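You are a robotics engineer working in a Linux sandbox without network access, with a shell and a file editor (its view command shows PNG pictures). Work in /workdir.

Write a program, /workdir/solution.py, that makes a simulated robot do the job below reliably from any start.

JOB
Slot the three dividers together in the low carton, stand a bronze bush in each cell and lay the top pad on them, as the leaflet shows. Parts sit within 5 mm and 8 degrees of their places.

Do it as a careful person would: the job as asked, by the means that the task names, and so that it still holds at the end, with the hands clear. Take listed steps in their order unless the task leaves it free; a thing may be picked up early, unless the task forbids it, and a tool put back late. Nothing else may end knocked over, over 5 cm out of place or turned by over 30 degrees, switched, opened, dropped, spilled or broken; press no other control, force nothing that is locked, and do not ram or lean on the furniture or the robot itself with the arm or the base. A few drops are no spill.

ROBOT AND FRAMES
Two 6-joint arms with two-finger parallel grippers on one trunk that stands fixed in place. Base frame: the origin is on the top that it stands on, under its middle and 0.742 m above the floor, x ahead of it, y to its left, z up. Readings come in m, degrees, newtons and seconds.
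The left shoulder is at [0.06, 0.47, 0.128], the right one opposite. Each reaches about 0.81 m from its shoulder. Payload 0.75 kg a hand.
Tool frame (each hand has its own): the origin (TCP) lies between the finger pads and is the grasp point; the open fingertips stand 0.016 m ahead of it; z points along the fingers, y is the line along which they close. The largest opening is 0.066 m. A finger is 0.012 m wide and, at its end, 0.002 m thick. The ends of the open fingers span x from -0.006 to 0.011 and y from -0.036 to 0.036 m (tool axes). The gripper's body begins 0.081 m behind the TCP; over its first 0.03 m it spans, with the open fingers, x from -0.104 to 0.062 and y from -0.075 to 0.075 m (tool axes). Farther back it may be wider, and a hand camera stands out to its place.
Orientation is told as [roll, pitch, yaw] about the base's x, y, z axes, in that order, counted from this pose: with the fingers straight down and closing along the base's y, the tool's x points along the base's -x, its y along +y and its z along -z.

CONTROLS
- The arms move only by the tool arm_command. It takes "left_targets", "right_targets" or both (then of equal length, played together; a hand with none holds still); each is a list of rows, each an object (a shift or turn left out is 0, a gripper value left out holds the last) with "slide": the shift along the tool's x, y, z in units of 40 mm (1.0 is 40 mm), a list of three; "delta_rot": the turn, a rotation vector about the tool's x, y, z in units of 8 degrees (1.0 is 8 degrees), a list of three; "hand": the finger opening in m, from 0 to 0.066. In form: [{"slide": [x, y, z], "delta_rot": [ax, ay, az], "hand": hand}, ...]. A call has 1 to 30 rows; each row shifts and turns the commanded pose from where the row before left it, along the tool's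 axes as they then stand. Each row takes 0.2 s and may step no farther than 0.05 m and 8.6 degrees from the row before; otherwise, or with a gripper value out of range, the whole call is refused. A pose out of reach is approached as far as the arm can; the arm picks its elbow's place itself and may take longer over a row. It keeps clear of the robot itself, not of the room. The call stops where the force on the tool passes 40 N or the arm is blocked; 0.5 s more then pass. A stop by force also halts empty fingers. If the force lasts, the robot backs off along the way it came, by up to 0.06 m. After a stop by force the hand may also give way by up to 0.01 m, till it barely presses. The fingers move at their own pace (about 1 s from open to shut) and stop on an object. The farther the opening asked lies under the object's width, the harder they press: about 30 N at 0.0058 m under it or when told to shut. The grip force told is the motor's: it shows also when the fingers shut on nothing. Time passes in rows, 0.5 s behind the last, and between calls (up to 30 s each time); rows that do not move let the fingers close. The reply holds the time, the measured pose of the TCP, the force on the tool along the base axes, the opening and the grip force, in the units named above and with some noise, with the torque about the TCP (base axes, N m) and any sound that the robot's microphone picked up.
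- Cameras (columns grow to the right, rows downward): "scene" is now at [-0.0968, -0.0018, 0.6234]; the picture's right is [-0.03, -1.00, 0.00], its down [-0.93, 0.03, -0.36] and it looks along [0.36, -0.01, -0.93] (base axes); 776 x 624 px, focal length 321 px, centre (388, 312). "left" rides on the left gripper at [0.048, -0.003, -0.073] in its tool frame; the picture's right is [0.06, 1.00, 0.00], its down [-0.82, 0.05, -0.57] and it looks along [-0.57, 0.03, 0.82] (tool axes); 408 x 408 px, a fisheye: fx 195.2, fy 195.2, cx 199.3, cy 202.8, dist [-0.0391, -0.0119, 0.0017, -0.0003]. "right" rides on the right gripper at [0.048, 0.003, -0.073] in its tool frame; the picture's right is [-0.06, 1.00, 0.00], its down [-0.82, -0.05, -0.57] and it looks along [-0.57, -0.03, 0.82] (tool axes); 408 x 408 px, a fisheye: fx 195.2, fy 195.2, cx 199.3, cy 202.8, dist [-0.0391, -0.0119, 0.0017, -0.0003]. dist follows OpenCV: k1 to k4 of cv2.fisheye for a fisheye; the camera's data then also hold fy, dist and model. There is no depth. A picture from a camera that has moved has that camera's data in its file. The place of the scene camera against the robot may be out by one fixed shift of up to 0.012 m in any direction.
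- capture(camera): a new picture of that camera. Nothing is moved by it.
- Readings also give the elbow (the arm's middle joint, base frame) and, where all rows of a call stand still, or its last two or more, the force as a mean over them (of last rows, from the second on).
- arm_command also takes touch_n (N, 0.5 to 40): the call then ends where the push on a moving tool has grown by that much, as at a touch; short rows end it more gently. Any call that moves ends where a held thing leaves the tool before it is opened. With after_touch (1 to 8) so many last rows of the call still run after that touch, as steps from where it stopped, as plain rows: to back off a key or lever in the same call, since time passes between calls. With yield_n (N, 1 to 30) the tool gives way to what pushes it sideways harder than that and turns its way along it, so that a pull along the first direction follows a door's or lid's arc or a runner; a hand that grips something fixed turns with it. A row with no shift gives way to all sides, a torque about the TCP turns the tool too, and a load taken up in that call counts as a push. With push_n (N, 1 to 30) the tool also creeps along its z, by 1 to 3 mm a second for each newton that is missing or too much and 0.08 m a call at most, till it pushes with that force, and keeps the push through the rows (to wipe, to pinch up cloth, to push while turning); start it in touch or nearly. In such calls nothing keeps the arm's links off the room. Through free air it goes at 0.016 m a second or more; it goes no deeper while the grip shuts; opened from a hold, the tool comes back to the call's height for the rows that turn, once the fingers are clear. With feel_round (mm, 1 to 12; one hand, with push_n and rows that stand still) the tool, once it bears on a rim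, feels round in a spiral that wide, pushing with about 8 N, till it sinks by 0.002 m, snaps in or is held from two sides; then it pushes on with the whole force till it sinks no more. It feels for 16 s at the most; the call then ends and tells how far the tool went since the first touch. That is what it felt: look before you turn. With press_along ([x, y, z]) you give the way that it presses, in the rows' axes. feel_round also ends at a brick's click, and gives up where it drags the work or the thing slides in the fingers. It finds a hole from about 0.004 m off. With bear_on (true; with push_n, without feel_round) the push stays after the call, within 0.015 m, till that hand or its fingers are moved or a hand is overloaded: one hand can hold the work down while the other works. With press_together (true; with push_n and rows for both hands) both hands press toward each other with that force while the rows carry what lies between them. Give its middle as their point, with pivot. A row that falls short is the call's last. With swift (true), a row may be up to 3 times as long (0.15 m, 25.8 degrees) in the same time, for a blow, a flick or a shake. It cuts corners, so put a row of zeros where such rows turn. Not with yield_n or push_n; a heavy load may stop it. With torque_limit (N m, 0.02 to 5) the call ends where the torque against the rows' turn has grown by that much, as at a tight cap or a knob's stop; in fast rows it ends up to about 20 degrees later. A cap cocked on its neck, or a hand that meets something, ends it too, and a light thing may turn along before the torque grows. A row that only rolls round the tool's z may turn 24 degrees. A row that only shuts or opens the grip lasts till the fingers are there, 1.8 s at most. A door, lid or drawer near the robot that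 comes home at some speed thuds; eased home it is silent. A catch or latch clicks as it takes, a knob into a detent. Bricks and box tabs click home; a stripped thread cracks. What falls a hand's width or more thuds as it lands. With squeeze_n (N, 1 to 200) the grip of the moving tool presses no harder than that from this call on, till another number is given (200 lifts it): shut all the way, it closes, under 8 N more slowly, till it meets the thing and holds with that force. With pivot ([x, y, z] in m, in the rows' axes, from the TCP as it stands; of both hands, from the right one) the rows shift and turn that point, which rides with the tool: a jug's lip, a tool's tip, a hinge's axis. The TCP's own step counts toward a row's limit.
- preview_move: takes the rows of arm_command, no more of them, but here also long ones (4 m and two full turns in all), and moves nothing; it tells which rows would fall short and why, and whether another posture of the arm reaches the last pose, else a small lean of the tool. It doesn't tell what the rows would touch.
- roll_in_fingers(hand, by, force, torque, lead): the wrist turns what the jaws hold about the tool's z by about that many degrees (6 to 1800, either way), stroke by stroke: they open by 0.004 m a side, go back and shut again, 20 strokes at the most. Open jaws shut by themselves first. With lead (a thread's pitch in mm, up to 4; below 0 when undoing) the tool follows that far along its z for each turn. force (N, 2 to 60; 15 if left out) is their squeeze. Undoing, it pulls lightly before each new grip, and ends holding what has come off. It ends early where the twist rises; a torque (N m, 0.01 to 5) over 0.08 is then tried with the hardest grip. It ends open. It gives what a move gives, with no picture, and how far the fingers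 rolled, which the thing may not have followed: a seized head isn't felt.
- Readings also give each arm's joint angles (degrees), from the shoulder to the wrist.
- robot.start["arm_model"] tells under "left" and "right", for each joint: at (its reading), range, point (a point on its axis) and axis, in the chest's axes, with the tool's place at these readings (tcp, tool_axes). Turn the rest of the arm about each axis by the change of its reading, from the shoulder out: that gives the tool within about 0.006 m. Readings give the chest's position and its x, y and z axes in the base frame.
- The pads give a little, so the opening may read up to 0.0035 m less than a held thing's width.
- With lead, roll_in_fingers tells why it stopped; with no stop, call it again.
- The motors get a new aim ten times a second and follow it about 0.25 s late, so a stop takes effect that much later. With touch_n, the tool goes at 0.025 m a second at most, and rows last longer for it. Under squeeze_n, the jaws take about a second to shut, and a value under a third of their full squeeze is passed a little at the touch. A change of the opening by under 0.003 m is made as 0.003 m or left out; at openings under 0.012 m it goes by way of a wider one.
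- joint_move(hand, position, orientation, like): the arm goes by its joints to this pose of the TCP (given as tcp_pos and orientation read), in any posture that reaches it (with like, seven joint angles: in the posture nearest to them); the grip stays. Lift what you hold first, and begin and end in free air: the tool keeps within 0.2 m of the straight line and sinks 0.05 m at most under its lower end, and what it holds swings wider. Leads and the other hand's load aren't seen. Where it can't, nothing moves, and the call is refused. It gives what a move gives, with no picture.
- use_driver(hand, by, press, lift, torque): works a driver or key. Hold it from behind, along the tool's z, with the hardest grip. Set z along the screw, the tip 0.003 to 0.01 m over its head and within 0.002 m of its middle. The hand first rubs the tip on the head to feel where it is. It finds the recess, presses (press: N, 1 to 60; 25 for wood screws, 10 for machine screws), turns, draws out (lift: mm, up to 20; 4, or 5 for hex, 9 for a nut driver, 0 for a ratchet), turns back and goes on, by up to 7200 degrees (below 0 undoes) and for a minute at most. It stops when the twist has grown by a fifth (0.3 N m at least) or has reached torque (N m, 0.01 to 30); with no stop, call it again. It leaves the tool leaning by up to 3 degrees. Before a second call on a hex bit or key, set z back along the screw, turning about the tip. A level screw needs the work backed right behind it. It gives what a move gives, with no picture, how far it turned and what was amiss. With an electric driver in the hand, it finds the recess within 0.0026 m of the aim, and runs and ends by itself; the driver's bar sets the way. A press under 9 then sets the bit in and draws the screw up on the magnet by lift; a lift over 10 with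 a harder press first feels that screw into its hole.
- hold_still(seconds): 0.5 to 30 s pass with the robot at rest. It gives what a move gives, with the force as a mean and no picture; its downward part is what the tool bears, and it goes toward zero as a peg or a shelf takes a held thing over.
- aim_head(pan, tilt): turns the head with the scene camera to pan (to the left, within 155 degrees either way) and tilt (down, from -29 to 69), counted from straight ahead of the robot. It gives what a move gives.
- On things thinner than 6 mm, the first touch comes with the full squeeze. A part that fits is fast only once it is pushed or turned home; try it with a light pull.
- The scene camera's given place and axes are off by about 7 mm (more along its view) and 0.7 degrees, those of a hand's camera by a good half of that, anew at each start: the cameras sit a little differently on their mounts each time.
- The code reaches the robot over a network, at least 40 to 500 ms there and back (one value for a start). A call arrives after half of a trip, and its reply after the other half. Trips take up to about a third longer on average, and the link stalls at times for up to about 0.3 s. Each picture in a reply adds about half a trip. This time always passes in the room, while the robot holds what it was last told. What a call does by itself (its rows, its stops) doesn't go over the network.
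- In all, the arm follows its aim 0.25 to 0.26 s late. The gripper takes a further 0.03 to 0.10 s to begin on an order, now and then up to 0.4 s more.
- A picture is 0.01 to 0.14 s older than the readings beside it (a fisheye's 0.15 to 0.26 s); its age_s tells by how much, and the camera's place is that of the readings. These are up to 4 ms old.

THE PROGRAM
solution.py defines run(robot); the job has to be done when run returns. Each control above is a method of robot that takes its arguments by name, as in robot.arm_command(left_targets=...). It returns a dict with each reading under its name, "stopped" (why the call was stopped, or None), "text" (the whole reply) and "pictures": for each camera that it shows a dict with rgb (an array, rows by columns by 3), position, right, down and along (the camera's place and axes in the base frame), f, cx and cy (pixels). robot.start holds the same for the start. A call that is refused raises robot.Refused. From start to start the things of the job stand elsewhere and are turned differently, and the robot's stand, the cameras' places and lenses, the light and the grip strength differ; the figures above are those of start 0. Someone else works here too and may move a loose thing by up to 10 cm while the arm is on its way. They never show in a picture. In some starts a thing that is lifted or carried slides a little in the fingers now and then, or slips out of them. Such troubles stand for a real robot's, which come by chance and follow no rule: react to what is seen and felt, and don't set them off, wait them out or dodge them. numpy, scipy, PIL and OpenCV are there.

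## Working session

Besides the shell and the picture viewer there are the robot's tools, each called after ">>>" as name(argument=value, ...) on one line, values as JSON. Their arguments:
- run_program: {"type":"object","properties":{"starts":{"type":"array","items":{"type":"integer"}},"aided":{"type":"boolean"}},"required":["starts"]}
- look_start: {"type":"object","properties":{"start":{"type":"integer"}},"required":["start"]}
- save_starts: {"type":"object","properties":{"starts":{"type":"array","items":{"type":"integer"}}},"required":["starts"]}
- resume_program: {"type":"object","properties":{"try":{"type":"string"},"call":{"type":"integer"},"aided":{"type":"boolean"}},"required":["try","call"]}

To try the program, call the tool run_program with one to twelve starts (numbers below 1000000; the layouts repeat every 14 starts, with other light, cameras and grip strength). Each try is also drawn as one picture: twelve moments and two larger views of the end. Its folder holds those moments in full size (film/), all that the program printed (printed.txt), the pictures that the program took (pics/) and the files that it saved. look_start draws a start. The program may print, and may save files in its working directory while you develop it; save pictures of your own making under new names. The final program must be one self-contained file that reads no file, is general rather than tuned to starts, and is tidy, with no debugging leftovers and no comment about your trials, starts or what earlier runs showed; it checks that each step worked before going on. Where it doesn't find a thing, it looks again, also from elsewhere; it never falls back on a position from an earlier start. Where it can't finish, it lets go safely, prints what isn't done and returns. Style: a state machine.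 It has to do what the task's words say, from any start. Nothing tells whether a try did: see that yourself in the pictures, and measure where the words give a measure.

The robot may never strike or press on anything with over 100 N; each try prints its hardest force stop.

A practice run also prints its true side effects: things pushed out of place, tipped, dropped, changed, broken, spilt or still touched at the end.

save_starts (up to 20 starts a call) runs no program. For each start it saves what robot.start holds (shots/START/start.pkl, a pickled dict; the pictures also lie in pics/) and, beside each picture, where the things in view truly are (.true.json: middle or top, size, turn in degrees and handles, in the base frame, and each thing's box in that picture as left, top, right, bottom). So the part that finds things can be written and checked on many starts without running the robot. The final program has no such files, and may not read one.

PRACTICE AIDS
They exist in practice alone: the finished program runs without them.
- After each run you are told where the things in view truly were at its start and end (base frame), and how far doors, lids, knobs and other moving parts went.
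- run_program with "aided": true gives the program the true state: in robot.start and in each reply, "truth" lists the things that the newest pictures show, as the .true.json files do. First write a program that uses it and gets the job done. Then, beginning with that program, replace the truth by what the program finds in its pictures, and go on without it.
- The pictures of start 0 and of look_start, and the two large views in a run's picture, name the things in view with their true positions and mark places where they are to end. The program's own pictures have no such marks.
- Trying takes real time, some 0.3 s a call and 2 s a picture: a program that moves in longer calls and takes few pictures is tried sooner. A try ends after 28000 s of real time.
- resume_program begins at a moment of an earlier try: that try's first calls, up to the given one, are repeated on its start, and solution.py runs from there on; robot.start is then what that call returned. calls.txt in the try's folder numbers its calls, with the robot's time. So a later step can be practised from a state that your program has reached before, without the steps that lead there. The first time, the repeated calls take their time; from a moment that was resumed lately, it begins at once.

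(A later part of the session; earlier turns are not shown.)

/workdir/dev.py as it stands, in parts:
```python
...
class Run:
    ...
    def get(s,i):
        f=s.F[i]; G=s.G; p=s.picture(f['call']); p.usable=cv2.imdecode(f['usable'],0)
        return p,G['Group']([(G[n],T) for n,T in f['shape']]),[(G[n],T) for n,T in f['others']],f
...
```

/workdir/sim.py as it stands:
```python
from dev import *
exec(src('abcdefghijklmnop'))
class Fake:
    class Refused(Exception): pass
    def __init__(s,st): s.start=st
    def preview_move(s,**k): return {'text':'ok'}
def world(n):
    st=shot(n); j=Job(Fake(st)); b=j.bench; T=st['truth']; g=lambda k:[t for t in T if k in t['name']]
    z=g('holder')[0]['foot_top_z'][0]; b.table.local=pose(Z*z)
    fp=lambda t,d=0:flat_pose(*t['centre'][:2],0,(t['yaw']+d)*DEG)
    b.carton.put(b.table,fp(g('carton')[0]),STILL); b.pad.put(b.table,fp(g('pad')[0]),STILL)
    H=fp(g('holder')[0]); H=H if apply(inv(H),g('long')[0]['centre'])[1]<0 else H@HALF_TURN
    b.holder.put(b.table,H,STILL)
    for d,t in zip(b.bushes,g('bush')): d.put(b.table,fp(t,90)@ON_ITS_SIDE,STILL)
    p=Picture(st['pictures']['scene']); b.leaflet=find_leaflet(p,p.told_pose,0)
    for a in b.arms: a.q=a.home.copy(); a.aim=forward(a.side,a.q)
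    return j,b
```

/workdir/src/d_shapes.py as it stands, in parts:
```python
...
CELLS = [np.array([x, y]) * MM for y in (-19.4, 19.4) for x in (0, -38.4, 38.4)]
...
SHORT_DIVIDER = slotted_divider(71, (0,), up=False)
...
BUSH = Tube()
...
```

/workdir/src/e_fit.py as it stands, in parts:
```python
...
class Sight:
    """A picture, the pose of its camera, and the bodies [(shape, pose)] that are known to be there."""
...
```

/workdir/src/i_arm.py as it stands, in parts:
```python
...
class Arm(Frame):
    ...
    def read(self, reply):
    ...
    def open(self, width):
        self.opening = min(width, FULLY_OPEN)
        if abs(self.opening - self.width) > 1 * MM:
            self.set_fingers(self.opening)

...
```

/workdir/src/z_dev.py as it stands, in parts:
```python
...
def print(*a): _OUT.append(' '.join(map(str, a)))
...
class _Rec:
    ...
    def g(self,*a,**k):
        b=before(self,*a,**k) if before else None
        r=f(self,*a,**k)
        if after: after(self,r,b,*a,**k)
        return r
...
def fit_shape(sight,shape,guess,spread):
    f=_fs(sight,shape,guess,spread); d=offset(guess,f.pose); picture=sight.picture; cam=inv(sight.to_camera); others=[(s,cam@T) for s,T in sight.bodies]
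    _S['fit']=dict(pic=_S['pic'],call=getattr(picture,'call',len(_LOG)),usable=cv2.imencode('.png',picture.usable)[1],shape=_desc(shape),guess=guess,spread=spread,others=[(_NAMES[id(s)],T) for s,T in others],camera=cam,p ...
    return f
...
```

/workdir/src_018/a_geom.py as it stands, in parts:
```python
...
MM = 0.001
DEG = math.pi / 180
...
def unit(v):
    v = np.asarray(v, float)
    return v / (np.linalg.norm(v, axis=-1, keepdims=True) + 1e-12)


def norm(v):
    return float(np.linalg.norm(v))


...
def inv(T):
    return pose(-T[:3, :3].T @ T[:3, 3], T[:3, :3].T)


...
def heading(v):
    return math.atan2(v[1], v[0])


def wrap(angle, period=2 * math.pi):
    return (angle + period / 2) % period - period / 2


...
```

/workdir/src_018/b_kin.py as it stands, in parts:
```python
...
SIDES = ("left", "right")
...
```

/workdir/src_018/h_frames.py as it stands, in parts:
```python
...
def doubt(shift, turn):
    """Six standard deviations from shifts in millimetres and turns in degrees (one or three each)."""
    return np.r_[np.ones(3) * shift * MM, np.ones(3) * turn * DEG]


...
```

>>> run_program(starts=[164,180,194,167,168,169,170,171,172,173,174,175], aided=true)

```text
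start 164: the program ran to its end; ended at 1313 s after 931 calls; force stops 0; side effects: none; picture: runs/023_start164/film.png
truly, at the start (base frame, m): long divider middle [0.191, 0.283, 0.034], turned -109.0 degrees; short divider middle [0.228, 0.27, 0.034], turned -109.0 degrees; short divider middle [0.266, 0.258, 0.034], turned -109.0 degrees; bronze bush middle [0.122, -0.087, 0.013], turned 61.0 degrees; bronze bush middle [0.266, -0.002, 0.013], turned 3.0 degrees; bronze bush middle [-0.034, -0.108, 0.013], turned 82.0 degrees; bronze bush middle [0.011, -0.194, 0.013], turned -179.0 degrees; bronze bush middle [0.056, -0.328, 0.013], turned 101.0 degrees; bronze bush middle [0.204, -0.219, 0.013], turned 173.0 degrees; top pad middle [0.11, -0.23, 0.011], turned -80.0 degrees; leaflet middle [0.482, 0.145, 0.131], turned -86.0 degrees; divider holder middle [0.228, 0.27, 0.01], turned -109.0 degrees; low carton middle [0.142, 0.052, 0.03], turned -91.0 degrees
truly, at the end (base frame, m): top pad middle [0.144, 0.051, 0.067], turned -91.0 degrees; divider holder middle [0.228, 0.271, 0.01], turned -109.0 degrees; leaflet middle [0.482, 0.145, 0.131], turned -86.0 degrees
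Done: the dividers, the bushes and the top pad are in the carton.
cpu 167

start 180: the program ran to its end; ended at 1321 s after 945 calls; force stops 0; side effects: none; picture: runs/023_start180/film.png
truly, at the start (base frame, m): long divider middle [0.159, -0.26, 0.03], turned 111.0 degrees; short divider middle [0.122, -0.275, 0.03], turned 111.0 degrees; short divider middle [0.085, -0.289, 0.03], turned 111.0 degrees; bronze bush middle [0.209, -0.128, 0.009], turned 96.0 degrees; bronze bush middle [0.138, 0.363, 0.009], turned 153.0 degrees; bronze bush middle [0.186, 0.129, 0.009], turned -82.0 degrees; bronze bush middle [0.231, -0.059, 0.009], turned 28.0 degrees; bronze bush middle [0.24, 0.046, 0.009], turned 81.0 degrees; bronze bush middle [0.253, 0.126, 0.009], turned -4.0 degrees; top pad middle [0.018, 0.167, 0.007], turned -133.0 degrees; low carton middle [0.116, -0.047, 0.026], turned 92.0 degrees; divider holder middle [0.122, -0.275, 0.006], turned 111.0 degrees
truly, at the end (base frame, m): bronze bush middle [0.097, -0.01, 0.025], turned -46.0 degrees; bronze bush middle [0.136, -0.008, 0.025], turned -53.0 degrees; top pad middle [0.118, -0.05, 0.063], turned -88.0 degrees; divider holder middle [0.122, -0.275, 0.006], turned 111.0 degrees
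Setback: the bush caught on an edge.
Done: the dividers, the bushes and the top pad are in the carton.
cpu 159

start 194: the program ran to its end; ended at 1206 s after 857 calls; force stops 0; side effects: none; picture: runs/023_start194/film.png
truly, at the start (base frame, m): long divider middle [0.159, -0.26, 0.03], turned 111.0 degrees; short divider middle [0.122, -0.275, 0.03], turned 111.0 degrees; short divider middle [0.085, -0.289, 0.03], turned 111.0 degrees; bronze bush middle [0.209, -0.128, 0.009], turned 96.0 degrees; bronze bush middle [0.138, 0.363, 0.009], turned 153.0 degrees; bronze bush middle [0.186, 0.129, 0.009], turned -82.0 degrees; bronze bush middle [0.231, -0.059, 0.009], turned 28.0 degrees; bronze bush middle [0.24, 0.046, 0.009], turned 81.0 degrees; bronze bush middle [0.253, 0.126, 0.009], turned -4.0 degrees; top pad middle [0.018, 0.167, 0.007], turned -133.0 degrees; low carton middle [0.116, -0.047, 0.026], turned 92.0 degrees; divider holder middle [0.122, -0.275, 0.006], turned 111.0 degrees
truly, at the end (base frame, m): bronze bush middle [0.095, -0.007, 0.025], turned -36.0 degrees; top pad middle [0.118, -0.046, 0.063], turned -88.0 degrees; divider holder middle [0.12, -0.276, 0.006], turned 111.0 degrees
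Done: the dividers, the bushes and the top pad are in the carton.
cpu 161

start 167: the program ran to its end; ended at 1447 s after 841 calls; force stops 0; side effects: none; picture: runs/023_start167/film.png
truly, at the start (base frame, m): long divider middle [0.164, -0.182, 0.028], turned 113.0 degrees; short divider middle [0.127, -0.197, 0.028], turned 113.0 degrees; short divider middle [0.09, -0.213, 0.028], turned 113.0 degrees; bronze bush middle [0.134, 0.312, 0.007], turned -127.0 degrees; bronze bush middle [0.021, 0.301, 0.007], turned 158.0 degrees; bronze bush middle [0.226, 0.391, 0.007], turned 41.0 degrees; bronze bush middle [0.231, 0.101, 0.007], turned 12.0 degrees; bronze bush middle [0.254, 0.014, 0.007], turned 59.0 degrees; bronze bush middle [0.209, 0.29, 0.007], turned 50.0 degrees; top pad middle [0.058, 0.142, 0.005], turned 170.0 degrees; low carton middle [0.121, -0.028, 0.024], turned 84.0 degrees; divider holder middle [0.127, -0.197, 0.004], turned 113.0 degrees
truly, at the end (base frame, m): bronze bush middle [0.106, 0.012, 0.023], turned -89.0 degrees; top pad middle [0.122, -0.03, 0.061], turned 84.0 degrees; divider holder middle [0.127, -0.197, 0.004], turned 113.0 degrees
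Done: the dividers, the bushes and the top pad are in the carton.
cpu 154

start 168: the program ran to its end; ended at 1790 s after 1040 calls; force stops 0; side effects: none; picture: runs/023_start168/film.png
truly, at the start (base frame, m): long divider middle [0.148, -0.224, 0.034], turned 124.0 degrees; short divider middle [0.115, -0.247, 0.034], turned 124.0 degrees; short divider middle [0.082, -0.269, 0.034], turned 124.0 degrees; bronze bush middle [0.238, -0.059, 0.013], turned -15.0 degrees; bronze bush middle [0.156, 0.248, 0.013], turned -73.0 degrees; bronze bush middle [0.152, 0.324, 0.013], turned -128.0 degrees; bronze bush middle [0.229, 0.189, 0.013], turned 153.0 degrees; bronze bush middle [0.251, 0.073, 0.013], turned -118.0 degrees; bronze bush middle [0.024, 0.336, 0.013], turned -105.0 degrees; top pad middle [0.025, 0.128, 0.011], turned -129.0 degrees; low carton middle [0.132, -0.037, 0.03], turned 92.0 degrees; divider holder middle [0.115, -0.247, 0.01], turned 124.0 degrees
truly, at the end (base frame, m): bronze bush middle [0.111, 0.004, 0.029], turned -55.0 degrees; top pad middle [0.132, -0.036, 0.067], turned 91.0 degrees; divider holder middle [0.113, -0.249, 0.01], turned 125.0 degrees
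Done: the dividers, the bushes and the top pad are in the carton.
cpu 189

start 169: the program ran to its end; ended at 1298 s after 873 calls; force stops 0; side effects: none; picture: runs/023_start169/film.png
truly, at the start (base frame, m): long divider middle [0.228, -0.104, 0.033], turned 100.0 degrees; short divider middle [0.188, -0.111, 0.033], turned 100.0 degrees; short divider middle [0.149, -0.117, 0.033], turned 100.0 degrees; bronze bush middle [0.301, -0.096, 0.012], turned 38.0 degrees; bronze bush middle [0.339, 0.18, 0.012], turned 105.0 degrees; bronze bush middle [0.012, 0.305, 0.012], turned -54.0 degrees; bronze bush middle [0.317, 0.024, 0.012], turned -33.0 degrees; bronze bush middle [0.254, 0.337, 0.012], turned -82.0 degrees; bronze bush middle [0.079, 0.199, 0.012], turned -160.0 degrees; top pad middle [0.218, 0.2, 0.01], turned 23.0 degrees; divider holder middle [0.188, -0.111, 0.009], turned 100.0 degrees; low carton middle [0.187, 0.061, 0.029], turned 92.0 degrees
truly, at the end (base frame, m): bronze bush middle [0.169, 0.101, 0.028], turned -25.0 degrees; top pad middle [0.189, 0.06, 0.066], turned -88.0 degrees; divider holder middle [0.19, -0.111, 0.009], turned 100.0 degrees; low carton middle [0.189, 0.061, 0.029], turned 92.0 degrees
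Done: the dividers, the bushes and the top pad are in the carton.
cpu 167

start 170: the program ran to its end; ended at 1523 s after 891 calls; force stops 0; side effects: none; picture: runs/023_start170/film.png
truly, at the start (base frame, m): long divider middle [0.207, -0.189, 0.033], turned 88.0 degrees; short divider middle [0.167, -0.187, 0.033], turned 88.0 degrees; short divider middle [0.127, -0.186, 0.033], turned 88.0 degrees; bronze bush middle [0.219, 0.093, 0.012], turned -60.0 degrees; bronze bush middle [0.134, 0.276, 0.012], turned -60.0 degrees; bronze bush middle [0.294, 0.229, 0.012], turned 47.0 degrees; bronze bush middle [0.259, -0.083, 0.012], turned 49.0 degrees; bronze bush middle [0.146, 0.185, 0.012], turned -140.0 degrees; bronze bush middle [0.211, 0.267, 0.012], turned 99.0 degrees; top pad middle [-0.102, 0.31, 0.01], turned 126.0 degrees; divider holder middle [0.167, -0.187, 0.009], turned 88.0 degrees; low carton middle [0.115, 0.07, 0.029], turned 84.0 degrees
truly, at the end (base frame, m): top pad middle [0.117, 0.07, 0.066], turned 84.0 degrees; divider holder middle [0.167, -0.188, 0.009], turned 88.0 degrees
Done: the dividers, the bushes and the top pad are in the carton.
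cpu 155

start 171: the program ran to its end; ended at 1346 s after 888 calls; force stops 0; side effects: none; picture: runs/023_start171/film.png
truly, at the start (base frame, m): long divider middle [0.253, -0.225, 0.03], turned 78.0 degrees; short divider middle [0.213, -0.217, 0.03], turned 78.0 degrees; short divider middle [0.174, -0.208, 0.03], turned 78.0 degrees; bronze bush middle [0.045, 0.089, 0.009], turned 154.0 degrees; bronze bush middle [0.326, 0.108, 0.009], turned -152.0 degrees; bronze bush middle [0.101, 0.194, 0.009], turned 155.0 degrees; bronze bush middle [0.207, -0.101, 0.009], turned 44.0 degrees; bronze bush middle [0.132, 0.271, 0.009], turned 105.0 degrees; bronze bush middle [0.241, 0.008, 0.009], turned -172.0 degrees; top pad middle [0.248, 0.25, 0.007], turned -19.0 degrees; low carton middle [0.14, 0.057, 0.026], turned 87.0 degrees; divider holder middle [0.213, -0.217, 0.006], turned 78.0 degrees
truly, at the end (base frame, m): top pad middle [0.142, 0.057, 0.063], turned -93.0 degrees; divider holder middle [0.213, -0.217, 0.006], turned 77.0 degrees
Done: the dividers, the bushes and the top pad are in the carton.
cpu 159

start 172: the program ran to its end; ended at 1467 s after 937 calls; force stops 0; side effects: none; picture: runs/023_start172/film.png
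truly, at the start (base frame, m): long divider middle [0.283, -0.237, 0.032], turned 107.0 degrees; short divider middle [0.245, -0.249, 0.032], turned 107.0 degrees; short divider middle [0.206, -0.261, 0.032], turned 107.0 degrees; bronze bush middle [0.312, -0.104, 0.011], turned -87.0 degrees; bronze bush middle [0.259, 0.095, 0.011], turned 81.0 degrees; bronze bush middle [0.21, 0.321, 0.011], turned 18.0 degrees; bronze bush middle [0.299, -0.008, 0.011], turned 168.0 degrees; bronze bush middle [0.109, 0.164, 0.011], turned -26.0 degrees; bronze bush middle [0.201, 0.404, 0.011], turned -175.0 degrees; top pad middle [0.007, 0.158, 0.009], turned -110.0 degrees; divider holder middle [0.245, -0.249, 0.008], turned 107.0 degrees; low carton middle [0.171, -0.028, 0.028], turned 92.0 degrees
truly, at the end (base frame, m): long divider middle [0.172, -0.027, 0.026], turned 91.0 degrees; bronze bush middle [0.153, 0.011, 0.027], turned -71.0 degrees; bronze bush middle [0.191, 0.013, 0.027], turned -145.0 degrees; top pad middle [0.172, -0.028, 0.065], turned -88.0 degrees; divider holder middle [0.242, -0.25, 0.008], turned 107.0 degrees
Setback: the bush did not go home.
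Done: the dividers, the bushes and the top pad are in the carton.
cpu 177

start 173: the program ran to its end; ended at 1310 s after 866 calls; force stops 0; side effects: none; picture: runs/023_start173/film.png
truly, at the start (base frame, m): long divider middle [0.097, -0.238, 0.035], turned 117.0 degrees; short divider middle [0.061, -0.256, 0.035], turned 117.0 degrees; short divider middle [0.025, -0.274, 0.035], turned 117.0 degrees; bronze bush middle [0.253, 0.135, 0.014], turned -84.0 degrees; bronze bush middle [0.203, 0.339, 0.014], turned 62.0 degrees; bronze bush middle [-0.019, 0.298, 0.014], turned 159.0 degrees; bronze bush middle [0.13, 0.259, 0.014], turned -61.0 degrees; bronze bush middle [0.257, -0.072, 0.014], turned -91.0 degrees; bronze bush middle [0.216, 0.05, 0.014], turned 41.0 degrees; top pad middle [0.103, 0.13, 0.012], turned -160.0 degrees; low carton middle [0.124, -0.011, 0.031], turned 86.0 degrees; divider holder middle [0.061, -0.256, 0.011], turned 117.0 degrees
truly, at the end (base frame, m): bronze bush middle [0.109, 0.032, 0.03], turned -69.0 degrees; top pad middle [0.127, -0.01, 0.068], turned 86.0 degrees; divider holder middle [0.061, -0.257, 0.011], turned 117.0 degrees
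Done: the dividers, the bushes and the top pad are in the carton.
cpu 153

start 174: the program ran to its end; ended at 1297 s after 879 calls; force stops 0; side effects: none; picture: runs/023_start174/film.png
truly, at the start (base frame, m): long divider middle [0.212, -0.182, 0.032], turned 104.0 degrees; short divider middle [0.173, -0.192, 0.032], turned 104.0 degrees; short divider middle [0.135, -0.201, 0.032], turned 104.0 degrees; bronze bush middle [0.279, 0.078, 0.011], turned 23.0 degrees; bronze bush middle [0.191, 0.279, 0.011], turned -178.0 degrees; bronze bush middle [0.205, 0.386, 0.011], turned -43.0 degrees; bronze bush middle [0.234, 0.19, 0.011], turned 146.0 degrees; bronze bush middle [0.071, 0.086, 0.011], turned 170.0 degrees; bronze bush middle [0.261, -0.008, 0.011], turned 101.0 degrees; top pad middle [0.004, 0.14, 0.009], turned 106.0 degrees; low carton middle [0.128, -0.017, 0.028], turned 91.0 degrees; divider holder middle [0.173, -0.192, 0.008], turned 104.0 degrees
truly, at the end (base frame, m): top pad middle [0.13, -0.018, 0.065], turned -89.0 degrees; divider holder middle [0.17, -0.193, 0.008], turned 105.0 degrees
Setback: the long divider caught on an edge.
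Done: the dividers, the bushes and the top pad are in the carton.
cpu 166

start 175: the program ran to its end; ended at 3201 s after 1752 calls; force stops 0; side effects: none; picture: runs/023_start175/film.png
truly, at the start (base frame, m): long divider middle [0.15, -0.305, 0.028], turned 78.0 degrees; short divider middle [0.111, -0.297, 0.028], turned 78.0 degrees; short divider middle [0.072, -0.289, 0.028], turned 78.0 degrees; bronze bush middle [0.207, 0.279, 0.007], turned -19.0 degrees; bronze bush middle [0.069, 0.177, 0.007], turned -52.0 degrees; bronze bush middle [0.186, 0.148, 0.007], turned -36.0 degrees; bronze bush middle [0.104, 0.096, 0.007], turned -46.0 degrees; bronze bush middle [0.161, -0.136, 0.007], turned 170.0 degrees; bronze bush middle [0.199, 0.376, 0.007], turned -124.0 degrees; top pad middle [0.05, 0.273, 0.005], turned -21.0 degrees; low carton middle [0.105, -0.032, 0.024], turned 95.0 degrees; divider holder middle [0.111, -0.297, 0.004], turned 78.0 degrees
truly, at the end (base frame, m): top pad middle [0.106, -0.032, 0.061], turned -85.0 degrees; divider holder middle [0.111, -0.297, 0.004], turned 78.0 degrees
Setback: the short divider is no longer where it was.
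Setback: the short divider is no longer where it was.
Done: the dividers, the bushes and the top pad are in the carton.
cpu 360
```

```bash
cd /workdir && cat > t43.py <<'EOF'
# final errors from TRUE / BELIEF lines
import glob,re,sys,numpy as np
def errs(line):
    out={}
    for n,x,y,z,yaw,t in re.findall(r'(long |short|bronz|bush|top p)\((\S+) (\S+) (\S+) y(\S+) t(\S+)\)',line):
        x,y,z,yaw,t=map(float,(x,y,z,yaw,t)); n=n[0]
        d={'l':np.hypot(x,y),'t':np.hypot(x,y),'s':np.hypot(abs(x)-19,y),'b':np.hypot(min(abs(x),abs(abs(x)-38.4)),abs(y)-19.4)}[n]
        out.setdefault(n,[]).append((d,abs(yaw),min(t,180-t)))
    return ' '.join(f"{n}{len(v)}:{np.max(v,0)[0]:.1f}/{np.max(v,0)[1]:.0f}/{np.max(v,0)[2]:.0f}" for n,v in sorted(out.items()))
for p in sys.argv[1:]:
  for d in sorted(glob.glob(f'runs/{p}*/dev.txt')):
    L=open(d).read().split('\n'); T=[l for l in L if l.startswith('   TRUE ')]; B=[l for l in L if l.startswith('   BELIEF')]
    print(d[5:-8],'T',errs(T[-1]) if T else '','| B',errs(B[-1]) if B else '','| righted',sum('from carton' in l for l in L),'setb',sum(l.startswith('Setback') for l in L),'hunts',sum(l.endswith('] hunt') for l in L))
EOF
python3 t43.py 020 021 023; grep -n -E 'Setback|from carton|BELIEF|\] hunt' runs/023_start175/dev.txt | sed -E 's/ 3[01]\.[0-9] y-?0 t[01]//g' | cut -c1-230
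```

```text
020_start147 T b6:3.4/0/0 l1:0.0/0/0 s2:1.0/0/1 t1:2.2/0/0 | B b6:2.0/0/1 l1:0.2/0/1 s2:0.4/0/1 t1:1.6/0/1 | righted 6 setb 2 hunts 0
020_start150 T b6:1.5/0/0 l1:0.0/0/0 s2:0.0/0/0 t1:2.2/0/0 | B b6:1.4/0/1 l1:0.5/0/0 s2:0.6/0/1 t1:1.6/0/0 | righted 0 setb 0 hunts 0
020_start155 T b6:1.7/0/0 l1:0.0/0/0 s2:1.0/0/0 t1:0.0/1/0 | B b6:1.8/0/1 l1:0.5/0/0 s2:0.6/0/0 t1:0.3/0/0 | righted 0 setb 0 hunts 0
020_start158 T b6:2.0/0/0 l1:1.4/3/0 s2:1.4/1/0 t1:0.0/1/0 | B b6:2.0/0/1 l1:1.4/2/0 s2:1.4/0/0 t1:0.8/0/1 | righted 3 setb 1 hunts 0
020_start159 T b6:2.9/0/0 l1:1.4/2/0 s2:1.4/0/2 t1:1.0/0/0 | B b6:2.1/0/1 l1:0.6/2/0 s2:1.1/1/2 t1:0.7/0/0 | righted 1 setb 0 hunts 0
020_start160 T b6:3.7/0/0 l1:0.0/1/0 s2:1.0/3/2 t1:1.0/0/0 | B b6:2.1/0/0 l1:0.4/1/0 s2:0.8/3/0 t1:0.3/0/1 | righted 3 setb 0 hunts 0
021_start161 T b6:2.6/0/0 l1:0.0/2/0 s2:1.0/1/1 t1:1.0/0/0 | B b6:2.2/0/1 l1:0.9/2/1 s2:1.0/1/0 t1:0.9/0/0 | righted 3 setb 4 hunts 3
021_start162 T b6:1.7/0/0 l1:0.0/0/0 s2:1.0/1/0 t1:1.0/0/0 | B b6:1.5/0/1 l1:0.4/0/1 s2:0.7/1/1 t1:0.4/0/1 | righted 9 setb 5 hunts 2
021_start163 T b6:2.6/0/0 l1:1.0/3/0 s2:1.4/2/0 t1:1.4/0/0 | B b6:1.8/0/1 l1:0.4/3/1 s2:0.9/2/1 t1:0.8/0/0 | righted 1 setb 1 hunts 2
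021_start164 T s1:1.0/0/1 | B l1:0.2/0/0 s1:0.8/0/0 | righted 0 setb 25 hunts 3
021_start165 T b6:1.6/0/0 l1:1.0/0/0 s2:1.4/0/0 t1:2.2/0/0 | B b6:2.3/0/0 l1:1.4/0/1 s2:1.3/1/2 t1:1.4/0/0 | righted 11 setb 6 hunts 5
021_start180 T b6:2.9/0/0 l1:1.0/0/0 s2:1.0/5/1 t1:1.0/0/0 | B b6:2.4/0/0 l1:0.9/0/0 s2:0.8/4/1 t1:0.4/0/1 | righted 3 setb 6 hunts 4
023_start164 T b6:1.9/0/0 l1:1.0/0/0 s2:1.4/0/0 t1:1.0/0/0 | B b6:2.1/0/1 l1:0.9/0/0 s2:1.4/0/0 t1:0.9/0/1 | righted 1 setb 0 hunts 0
023_start167 T b6:2.1/0/0 l1:1.0/0/0 s2:1.4/1/0 t1:2.0/0/0 | B b6:2.0/0/1 l1:1.0/0/0 s2:1.4/1/0 t1:1.0/0/0 | righted 0 setb 0 hunts 0
023_start168 T b6:2.6/0/0 l1:0.0/3/0 s2:2.2/1/2 t1:1.4/0/0 | B b6:2.6/0/1 l1:0.8/2/0 s2:1.4/1/0 t1:0.9/0/0 | righted 3 setb 0 hunts 0
023_start169 T b6:2.6/0/0 l1:1.0/0/0 s2:2.2/0/2 t1:1.0/0/0 | B b6:2.5/0/1 l1:1.1/0/0 s2:1.9/0/2 t1:0.5/0/1 | righted 0 setb 0 hunts 0
023_start170 T b6:3.0/0/0 l1:0.0/2/0 s2:1.0/1/1 t1:1.0/0/0 | B b6:1.7/0/1 l1:0.9/2/0 s2:1.1/1/1 t1:0.5/0/0 | righted 2 setb 0 hunts 0
023_start171 T b6:2.1/0/0 l1:1.4/1/0 s2:1.0/7/0 t1:1.0/0/0 | B b6:2.0/0/1 l1:0.6/1/0 s2:0.5/6/1 t1:1.1/0/0 | righted 0 setb 0 hunts 0
023_start172 T b6:1.7/0/0 l1:0.0/0/0 s2:0.0/1/1 t1:1.0/1/0 | B b6:2.0/0/1 l1:0.4/0/0 s2:0.7/0/0 t1:0.8/0/1 | righted 1 setb 1 hunts 0
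023_start173 T b6:1.7/0/0 l1:0.0/1/0 s2:1.4/1/0 t1:1.4/0/0 | B b6:1.9/0/0 l1:1.0/0/0 s2:1.6/1/0 t1:1.2/0/0 | righted 0 setb 0 hunts 0
023_start174 T b6:2.7/0/0 l1:1.4/0/0 s2:1.4/4/2 t1:1.0/0/0 | B b6:1.9/0/1 l1:0.5/0/0 s2:0.3/4/1 t1:1.5/0/0 | righted 0 setb 1 hunts 0
023_start175 T b6:2.4/0/0 l1:1.0/2/0 s2:2.2/5/0 t1:1.0/0/0 | B b6:1.7/0/1 l1:1.0/1/0 s2:1.1/5/0 t1:0.3/0/0 | righted 13 setb 2 hunts 2
023_start180 T b6:2.8/0/0 l1:1.4/0/0 s2:1.4/2/0 t1:2.2/0/0 | B b6:2.5/0/1 l1:1.4/0/0 s2:1.5/1/0 t1:1.4/0/0 | righted 0 setb 1 hunts 0
023_start194 T b6:3.3/0/0 l1:1.4/0/0 s2:1.0/0/1 t1:1.0/0/0 | B b6:2.5/0/1 l1:0.8/0/1 s2:0.5/1/1 t1:1.1/0/1 | righted 0 setb 0 hunts 0
79:   BELIEF long (-0.8 -0.6 7.0 y-0 t0)
131:   BELIEF long (-0.0 -0.7 7.0 y0 t0) short(-18.8 -0.5 6.5 y-0 t0)
185:   BELIEF long (-0.4 -0.6 7.0 y-0 t0) short(18.3 -0.5 6.6 y-0 t0) short(-19.4 -0.6 6.6 y-0 t0)
253:   BELIEF long (-0.5 -0.6 7.0 y0 t0) short(18.4 -0.5 6.7 y-0 t0) short(-19.0 -0.5 6.7 y0 t1) bush(0.5 -20.3)
321:   BELIEF long (-0.4 -0.5 7.0 y0 t0) short(18.6 -0.3 6.8 y-0 t0) short(-18.7 -0.5 6.7 y2 t1) bush(0.6 -20.2) bush(-39.6 -20.1)
388:   BELIEF long (-0.1 -0.8 7.0 y0 t0) short(18.7 -0.5 6.8 y-0 t0) short(-18.6 -0.6 6.7 y2 t1) bush(0.6 -20.2) bush(38.1 -20.5) bush(-39.6 -20.1)
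456:   BELIEF long (-0.0 -0.6 7.0 y0 t0) short(18.7 -0.5 6.9 y-0 t0) short(-18.6 -0.3 6.7 y3 t1) bush(0.6 -20.2) bush(38.2 -20.4) bush(-39.5 -20.1) bush(-2.8 17.0)
460:   hold MAKESHIFT [ 0. 12. 29.] points [ 0.  0. -1.] closes [0. 1. 0.] opening 0.0095 from carton
488:   BELIEF long (-0.0 -0.5 7.0 y0 t0) short(18.8 -0.6 7.0 y0 t0) short(-18.8 -0.4 6.8 y7 t1) bush(0.6 -20.2) bush(38.2 -20.4) bush(-39.5 -20.1) bush(-0.5 19.2)
492:   hold MAKESHIFT [ 0. 12. 29.] points [ 0.  0. -1.] closes [0. 1. 0.] opening 0.0095 from carton
512:   hold MAKESHIFT [ 0. 12. 29.] points [ 0.  0. -1.] closes [0. 1. 0.] opening 0.0095 from carton
532:   hold usual [-18.   0.  42.] points [ 0.  0. -1.] closes [0. 1. 0.] opening 0.02 from carton
557:   BELIEF long (0.3 -0.7 7.1 y0 t0) short(19.9 -0.7 7.1 y0 t1) short(-18.2 0.4 6.1 y-0 t0) bush(0.6 -20.2) bush(38.2 -20.4)
610:   BELIEF long (0.3 -0.7 7.1 y0 t0) short(20.3 -0.9 7.0 y0 t1) short(-18.0 -0.1 6.4 y-0 t1) bush(0.6 -20.2) bush(38.2 -20.4) bush(-38.4 -20.2)
664:   BELIEF long (0.3 -1.0 7.2 y-0 t0) short(19.2 -0.7 7.1 y0 t0) short(-18.9 -0.2 6.4 y3 t0) bush(0.6 -20.2) bush(38.2 -20.4) bush(-38.5 -20.3) bush(-2.5 15.7)
668:   hold MAKESHIFT [ 0. 12. 29.] points [ 0.  0. -1.] closes [0. 1. 0.] opening 0.0095 from carton
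696:   BELIEF long (-0.2 -0.9 7.2 y-0 t0) short(18.7 -0.8 7.1 y1 t1) short(-19.4 -0.5 6.4 y10 t1) bush(0.6 -20.2) bush(38.2 -20.4) bush(-38.5 -20.3) bush(-1.5 18.8)
700:   hold MAKESHIFT [ 0. 12. 29.] points [ 0.  0. -1.] closes [0. 1. 0.] opening 0.0095 from carton
720:   hold MAKESHIFT [ 0. 12. 29.] points [ 0.  0. -1.] closes [0. 1. 0.] opening 0.0095 from carton
740:   hold usual [-18.   0.  42.] points [ 0.  0. -1.] closes [0. 1. 0.] opening 0.02 from carton
744:Setback: the short divider is no longer where it was.
748:[1809s c1010] hunt
811:   BELIEF long (-0.5 -0.5 7.3 y1 t0) short(18.6 -0.4 7.1 y1 t1) short(-20.0 -0.4 7.1 y-4 t0) bush(38.2 -20.4) bush(-2.3 -20.9) bush(-1.6 18.9)
867:   BELIEF long (-0.6 -0.1 7.3 y1 t0) short(18.6 0.8 7.1 y1 t1) short(-19.8 -0.4 7.1 y-4 t0) bush(-39.6 -19.1) bush(38.2 -20.4) bush(-2.4 -20.9) bush(-1.6 18.9)
935:   BELIEF long (-0.7 0.1 7.2 y1 t0) short(18.7 0.9 7.1 y1 t1) short(-19.8 -0.4 7.0 y-3 t0) bush(-38.5 19.5) bush(-39.6 -19.0) bush(38.2 -20.4) bush(-2.3 -20.8) bush(-1.6 18.9)
1003:   BELIEF long (-0.5 -0.3 7.2 y1 t0) short(18.7 1.0 7.2 y7 t1) short(-19.8 -0.6 7.1 y-4 t0) bush(-38.5 19.5) bush(37.3 19.7) bush(-39.5 -19.0) bush(38.2 -20.4) bush(-2.3 -20.9) bush(-1.6 18.9)
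1007:   hold MAKESHIFT [ 0. 12. 29.] points [ 0.  0. -1.] closes [0. 1. 0.] opening 0.0095 from carton
1027:   hold MAKESHIFT [ 0. 12. 29.] points [ 0.  0. -1.] closes [0. 1. 0.] opening 0.0095 from carton
1047:   hold MAKESHIFT [ 0. 12. 29.] points [ 0.  0. -1.] closes [0. 1. 0.] opening 0.0095 from carton
1067:   hold usual [-18.   0.  42.] points [ 0.  0. -1.] closes [0. 1. 0.] opening 0.02 from carton
1071:Setback: the short divider is no longer where it was.
1075:[2688s c1465] hunt
1136:   BELIEF long (-0.7 0.1 7.2 y1 t0) short(18.2 0.5 7.1 y0 t0) short(-20.1 -0.6 7.1 y-3 t0) bush(-3.3 -20.6) bush(37.3 19.7) bush(-39.5 -19.0) bush(-1.6 18.9)
1140:   hold MAKESHIFT [ 0. 12. 29.] points [ 0.  0. -1.] closes [0. 1. 0.] opening 0.0095 from carton
1168:   BELIEF long (-0.7 0.1 7.2 y1 t0) short(18.2 0.5 7.1 y1 t0) short(-20.0 -0.5 7.1 y-6 t0) bush(-1.3 -18.7) bush(37.3 19.7) bush(-39.5 -19.0) bush(-1.6 18.9)
1222:   BELIEF long (-0.8 0.4 7.3 y1 t0) short(18.2 0.5 7.0 y1 t0) short(-20.1 -0.2 7.1 y-5 t0) bush(-1.2 -18.7) bush(37.3 19.7) bush(-39.5 -19.0) bush(37.3 -19.4) bush(-1.6 18.9)
1276:   BELIEF long (-0.8 0.6 7.3 y1 t0) short(18.1 0.5 7.1 y1 t0) short(-20.1 -0.0 7.2 y-5 t0) bush(-1.3 -18.7) bush(37.3 19.7) bush(-39.5 -19.0) bush(-38.1 19.8) bush(37.2 -19.4) bush(-1.6 18.9)
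1315:   BELIEF top p(-0.0 -0.3 56.7 y-0 t0) long (-0.8 0.6 7.3 y1 t0) short(18.2 0.5 7.1 y1 t0) short(-20.1 -0.1 7.2 y-5 t0) bush(-1.3 -18.7) bush(37.3 19.7) bush(-39.6 -19.0) bush(-38.1 19.7) bush(37.2 -19.4) bush(-1.6 18.9)
```

```bash
cd /workdir && cat > t44.py <<'EOF'
# when do the short dividers twist: before or after release?
from sim import *
import sys
rows=[]
for d in sorted(sum((glob.glob(f'runs/{p}*') for p in sys.argv[1:]),[])):
    R=Run(d[5:],globals()); F=R.F
    for i,x in enumerate(F):
        # last in-hand fit before a check
        if not(x['name']=='bush' and x['on'] in SIDES and i+4<len(F) and F[i+2]['name']=='bush' and F[i+2]['on']=='carton'): continue
        j=i+1
        while j<len(F) and F[j]['call']<=F[i+1]['call']+1: j+=1
        post=[f for f in F[i+1:j] if f['cam']==x['cam']]
        C0=[f for f in F[:i] if f['name']=='carton' and f['cam']==x['cam']][-1]['pose']; C1=post[0]['pose']
        p,_,oth,_=R.get(i); oth=oth+[(BUSH,x['pose'])]
        b0=inv(C0)@x['pose']; b1=inv(C1)@post[1]['pose']; cell=min(CELLS,key=lambda c:norm(c-b1[:2,3])); cam=inv(C0)@x['camera']
        y=unit(cam[:3,:3]@np.array([1,.05 if x['cam']=='left' else -.05,0])*(1,1,0)); ax=b0[:3,2]*np.sign(b0[2,2])
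        tw=lambda T:wrap(heading(T[:3,0])/DEG,90)
        for k,(s,T) in enumerate(oth):
            L=inv(C0)@T
            if s is not SHORT_DIVIDER or abs(L[0,3]-cell[0])>.03: continue
            f=fit_shape(Sight(p,x['camera'],oth[:k]+oth[k+1:]),s,T,np.diag(doubt((.5,.7,.2),(.7,.3,4))**2))
            a=[inv(C1)@g['pose'] for g in post if g['name']=='short divider' and abs((inv(C1)@g['pose'])[0,3]-L[0,3])<.01]
            if not a or f.count<12: continue
            sg=np.sign(cell[0]-L[0,3])*np.sign(cell[1])  # + = pushed away by the bush
            to=np.sign(L[0,3]-cell[0])
            r=[sg*tw(L),sg*tw(inv(C0)@f.pose),sg*tw(a[0]),abs(cell[0])/MM,to*(b0[0,3]-cell[0])/MM,to*(b1[0,3]-b0[0,3])/MM,np.sign(cell[1])*(b1[1,3]-b0[1,3])/MM,to*y[0],(b0[2,3]-.031)/MM,to*ax[0]/DEG]
            rows.append(r)
            if abs(r[2]-r[0])>2.5: print(d[5:],i,np.round(r,1))
A=np.array(rows); pickle.dump(A,open('/tmp/tw.pkl','wb')); print('before, pre-release, after, cellx, offset toward, moved toward, moved out, finger side toward, drop, tilt toward')
print(len(A),(abs(A[:,1]-A[:,0])>2).sum(),(abs(A[:,2]-A[:,1])>2).sum())
EOF
python3 t44.py 023
```

```text
023_start164 143 [ 0.6  0.4 11.1  0.   0.4  0.7 -1.1  0.7  6.9 -0.4]
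023_start168 248 [-0.2  0.6  5.4  0.   4.  -0.8 -2.2  0.7  6.8 -2.6]
023_start168 268 [ 0.9  4.3  8.8  0.  -1.5  4.1 -1.7  0.9  5.5 -1.6]
023_start170 178 [-0.2 -0.1  8.1 38.4 -0.8  0.4 -0.1  0.8  6.2  0.1]
023_start171 248 [-0.3 -0.3  6.1  0.   0.2 -0.3  0.1  0.7  5.4 -0.7]
023_start174 227 [-0.3 -0.3  4.4 38.4  0.6  0.9 -0.6  0.7  6.  -0.6]
023_start175 374 [ 3.5 10.1  9.7  0.   2.3 -0.5 -2.1 -0.8  8.6 -1.3]
023_start175 527 [ 0.9  0.3  7.2 38.4  0.5  0.6 -1.4  0.8  5.  -0.5]
023_start175 612 [ 3.   5.8  5.6  0.   2.4 -1.  -0.3 -0.9  7.6 -0.7]
before, pre-release, after, cellx, offset toward, moved toward, moved out, finger side toward, drop, tilt toward
98 4 8
```

```bash
cd /workdir && for s in 180 172 174; do grep -B12 'Setback' runs/023_start$s/dev.txt | grep -v 'carton@' | cut -c1-250; echo; done; grep -B32 'f248 ' runs/023_start168/dev.txt | grep -E 'bush|inhand' | cut -c1-150
```

```text
   f137 left bush@left ok s0.58 n54 chi5 -2.0 0.1 0.0 -0.0 3.5 0.0
   inhand top [  3.9 -12.    8.9] axis [ 5.3 -0.9] w 0.0051
   settle 1 True [ 0.   0.  -0.1] 0.2
   lower 62..53 1.2 -0.5 -0.3 | 1.2 -0.9 3.8 | 1.1 -1.2 3.6 | 1.2 -1.1 2.8
[451s c312] insert
   f140 right bush@left ok s0.68 n34 chi2 2.2 0.1 -0.1 0.0 -2.6 -0.0
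   f141 left bush@left ok s0.55 n54 chi0 -0.5 0.1 0.1 0.0 0.8 0.0
   inhand top [  3. -12.   9.] axis [ 3.5 -0.8] w 0.0051
   settle 9 False [-0.3 -1.8  4.1] 0.7
   lower 51..9 -0.2 -1.9 8.0 | -0.3 -2.2 7.9 | -0.7 -2.3 7.8
Setback: the bush caught on an edge.

   f141 right bush@left ok s0.56 n32 chi1 -0.3 0.1 1.0 0.0 -0.2 -0.0
   f142 left bush@left ok s0.58 n55 chi6 -2.6 -0.1 0.1 -0.1 4.1 0.1
   inhand top [  3.9 -11.9   8.4] axis [ 7.4 -0.8] w 0.005
   settle 4 True [ 1.1 -0.3  1.1] 0.2
   lower 51..8 -0.3 1.4 -2.0 | -0.1 -0.1 -0.1 | -0.3 0.3 -1.5 | -0.0 -1.0 1.1 | -0.9 -0.3 1.5 | -0.7 -0.4 0.7 | -0.9 -1.6 2.4 | -2.3 -1.5 0.5 | -3.1 -0.5 0.4 | -3.6 0.2 0.4
   f145 right bush@left ok s0.55 n18 chi1 1.0 -0.0 -0.7 0.0 -0.6 -0.0
   f146 left bush@left ok s0.72 n35 chi4 2.0 -0.0 0.4 0.1 -4.5 -0.1
   inhand top [  3.2 -12.    9. ] axis [ 2.3 -0.7] w 0.005
Setback: the bush did not go home.

   f37 left long divider@right ok s0.69 n71 chi0 0.3 0.1 -0.5 0.1 -0.3 0.1
   f38 right long divider@right ok s0.79 n68 chi0 -0.1 -0.1 0.2 0.0 -0.0 -0.0
   settle 1 True [0.8 0.2 0. ] 0.1
   lower 62..53 0.8 -0.3 -0.7 | 0.6 -1.2 0.8
[148s c96] insert
   f41 left long divider@right ok s0.77 n51 chi0 -0.2 0.1 0.0 0.1 0.3 0.0
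   f42 right long divider@right ok s0.79 n67 chi0 0.0 -0.0 0.1 0.0 -0.1 0.0
   settle 1 True [-0.2  0.1 -0.3] 0.2
   lower 51..-1 -0.1 0.6 0.5 | -0.2 0.2 0.9 | -0.6 -1.9 -1.2 | -0.2 0.1 1.3 | -0.1 0.3 0.7 | 1.0 0.9 0.3 | -0.7 -0.3 0.2 | 0.9 -0.5 0.1 | 0.7 -0.5 0.1 | 0.7 0.9 1.2 | 0.9 1.2 5.6 | 0.8 1.3 5.5 | 0.9 1.5 5.6
Setback: the long divider caught on an edge.

   f231 left bush@table ok s0.54 n84 chi2 -0.3 0.6 0.1 -0.1 -0.1 -4.2
[990s c578] carry left bush [189.  82.  98.] [-72.  12.  94.   2.  77. -53.] 0.0047
   f232 left bush@left ok s0.55 n48 chi2 1.0 0.2 0.8 0.4 0.8 0.0
   inhand top [  2.9 -12.    9.4] axis [ 0.9 -0.9] w 0.0047
[1004s c584] enter left bush [123. -28. 105.] [-83.  30.  65.   2.  86. -36.] 0.0047
   f235 right bush@left ok s0.74 n36 chi1 -0.8 0.1 -1.4 0.1 0.2 0.0
   f236 left bush@left ok s0.71 n57 chi3 0.2 0.1 -0.1 0.3 -1.3 0.0
   inhand top [  3.9 -12.   10.6] axis [-0.2 -0.5] w 0.0047
   f239 right bush@left ok s0.69 n39 chi0 -0.5 0.1 0.3 0.0 0.8 0.0
   f240 left bush@left ok s0.67 n56 chi1 0.4 0.0 -0.1 0.2 -1.2 0.0
   inhand top [  4.1 -12.   10.5] axis [-0.5 -0.4] w 0.0047
   f243 right bush@left ok s0.72 n35 chi0 -0.2 0.1 0.1 0.0 0.8 0.0
   f244 left bush@left ok s0.72 n57 chi1 0.3 0.1 0.0 0.1 -0.7 -0.0
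   inhand top [  4.1 -12.   10.3] axis [-0.4 -0.3] w 0.0047
   f247 right bush@left ok s0.83 n18 chi0 0.4 0.0 0.1 -0.0 0.3 0.0
   f248 left bush@left ok s0.62 n41 chi4 -1.7 -0.0 0.1 0.0 2.6 0.0
```

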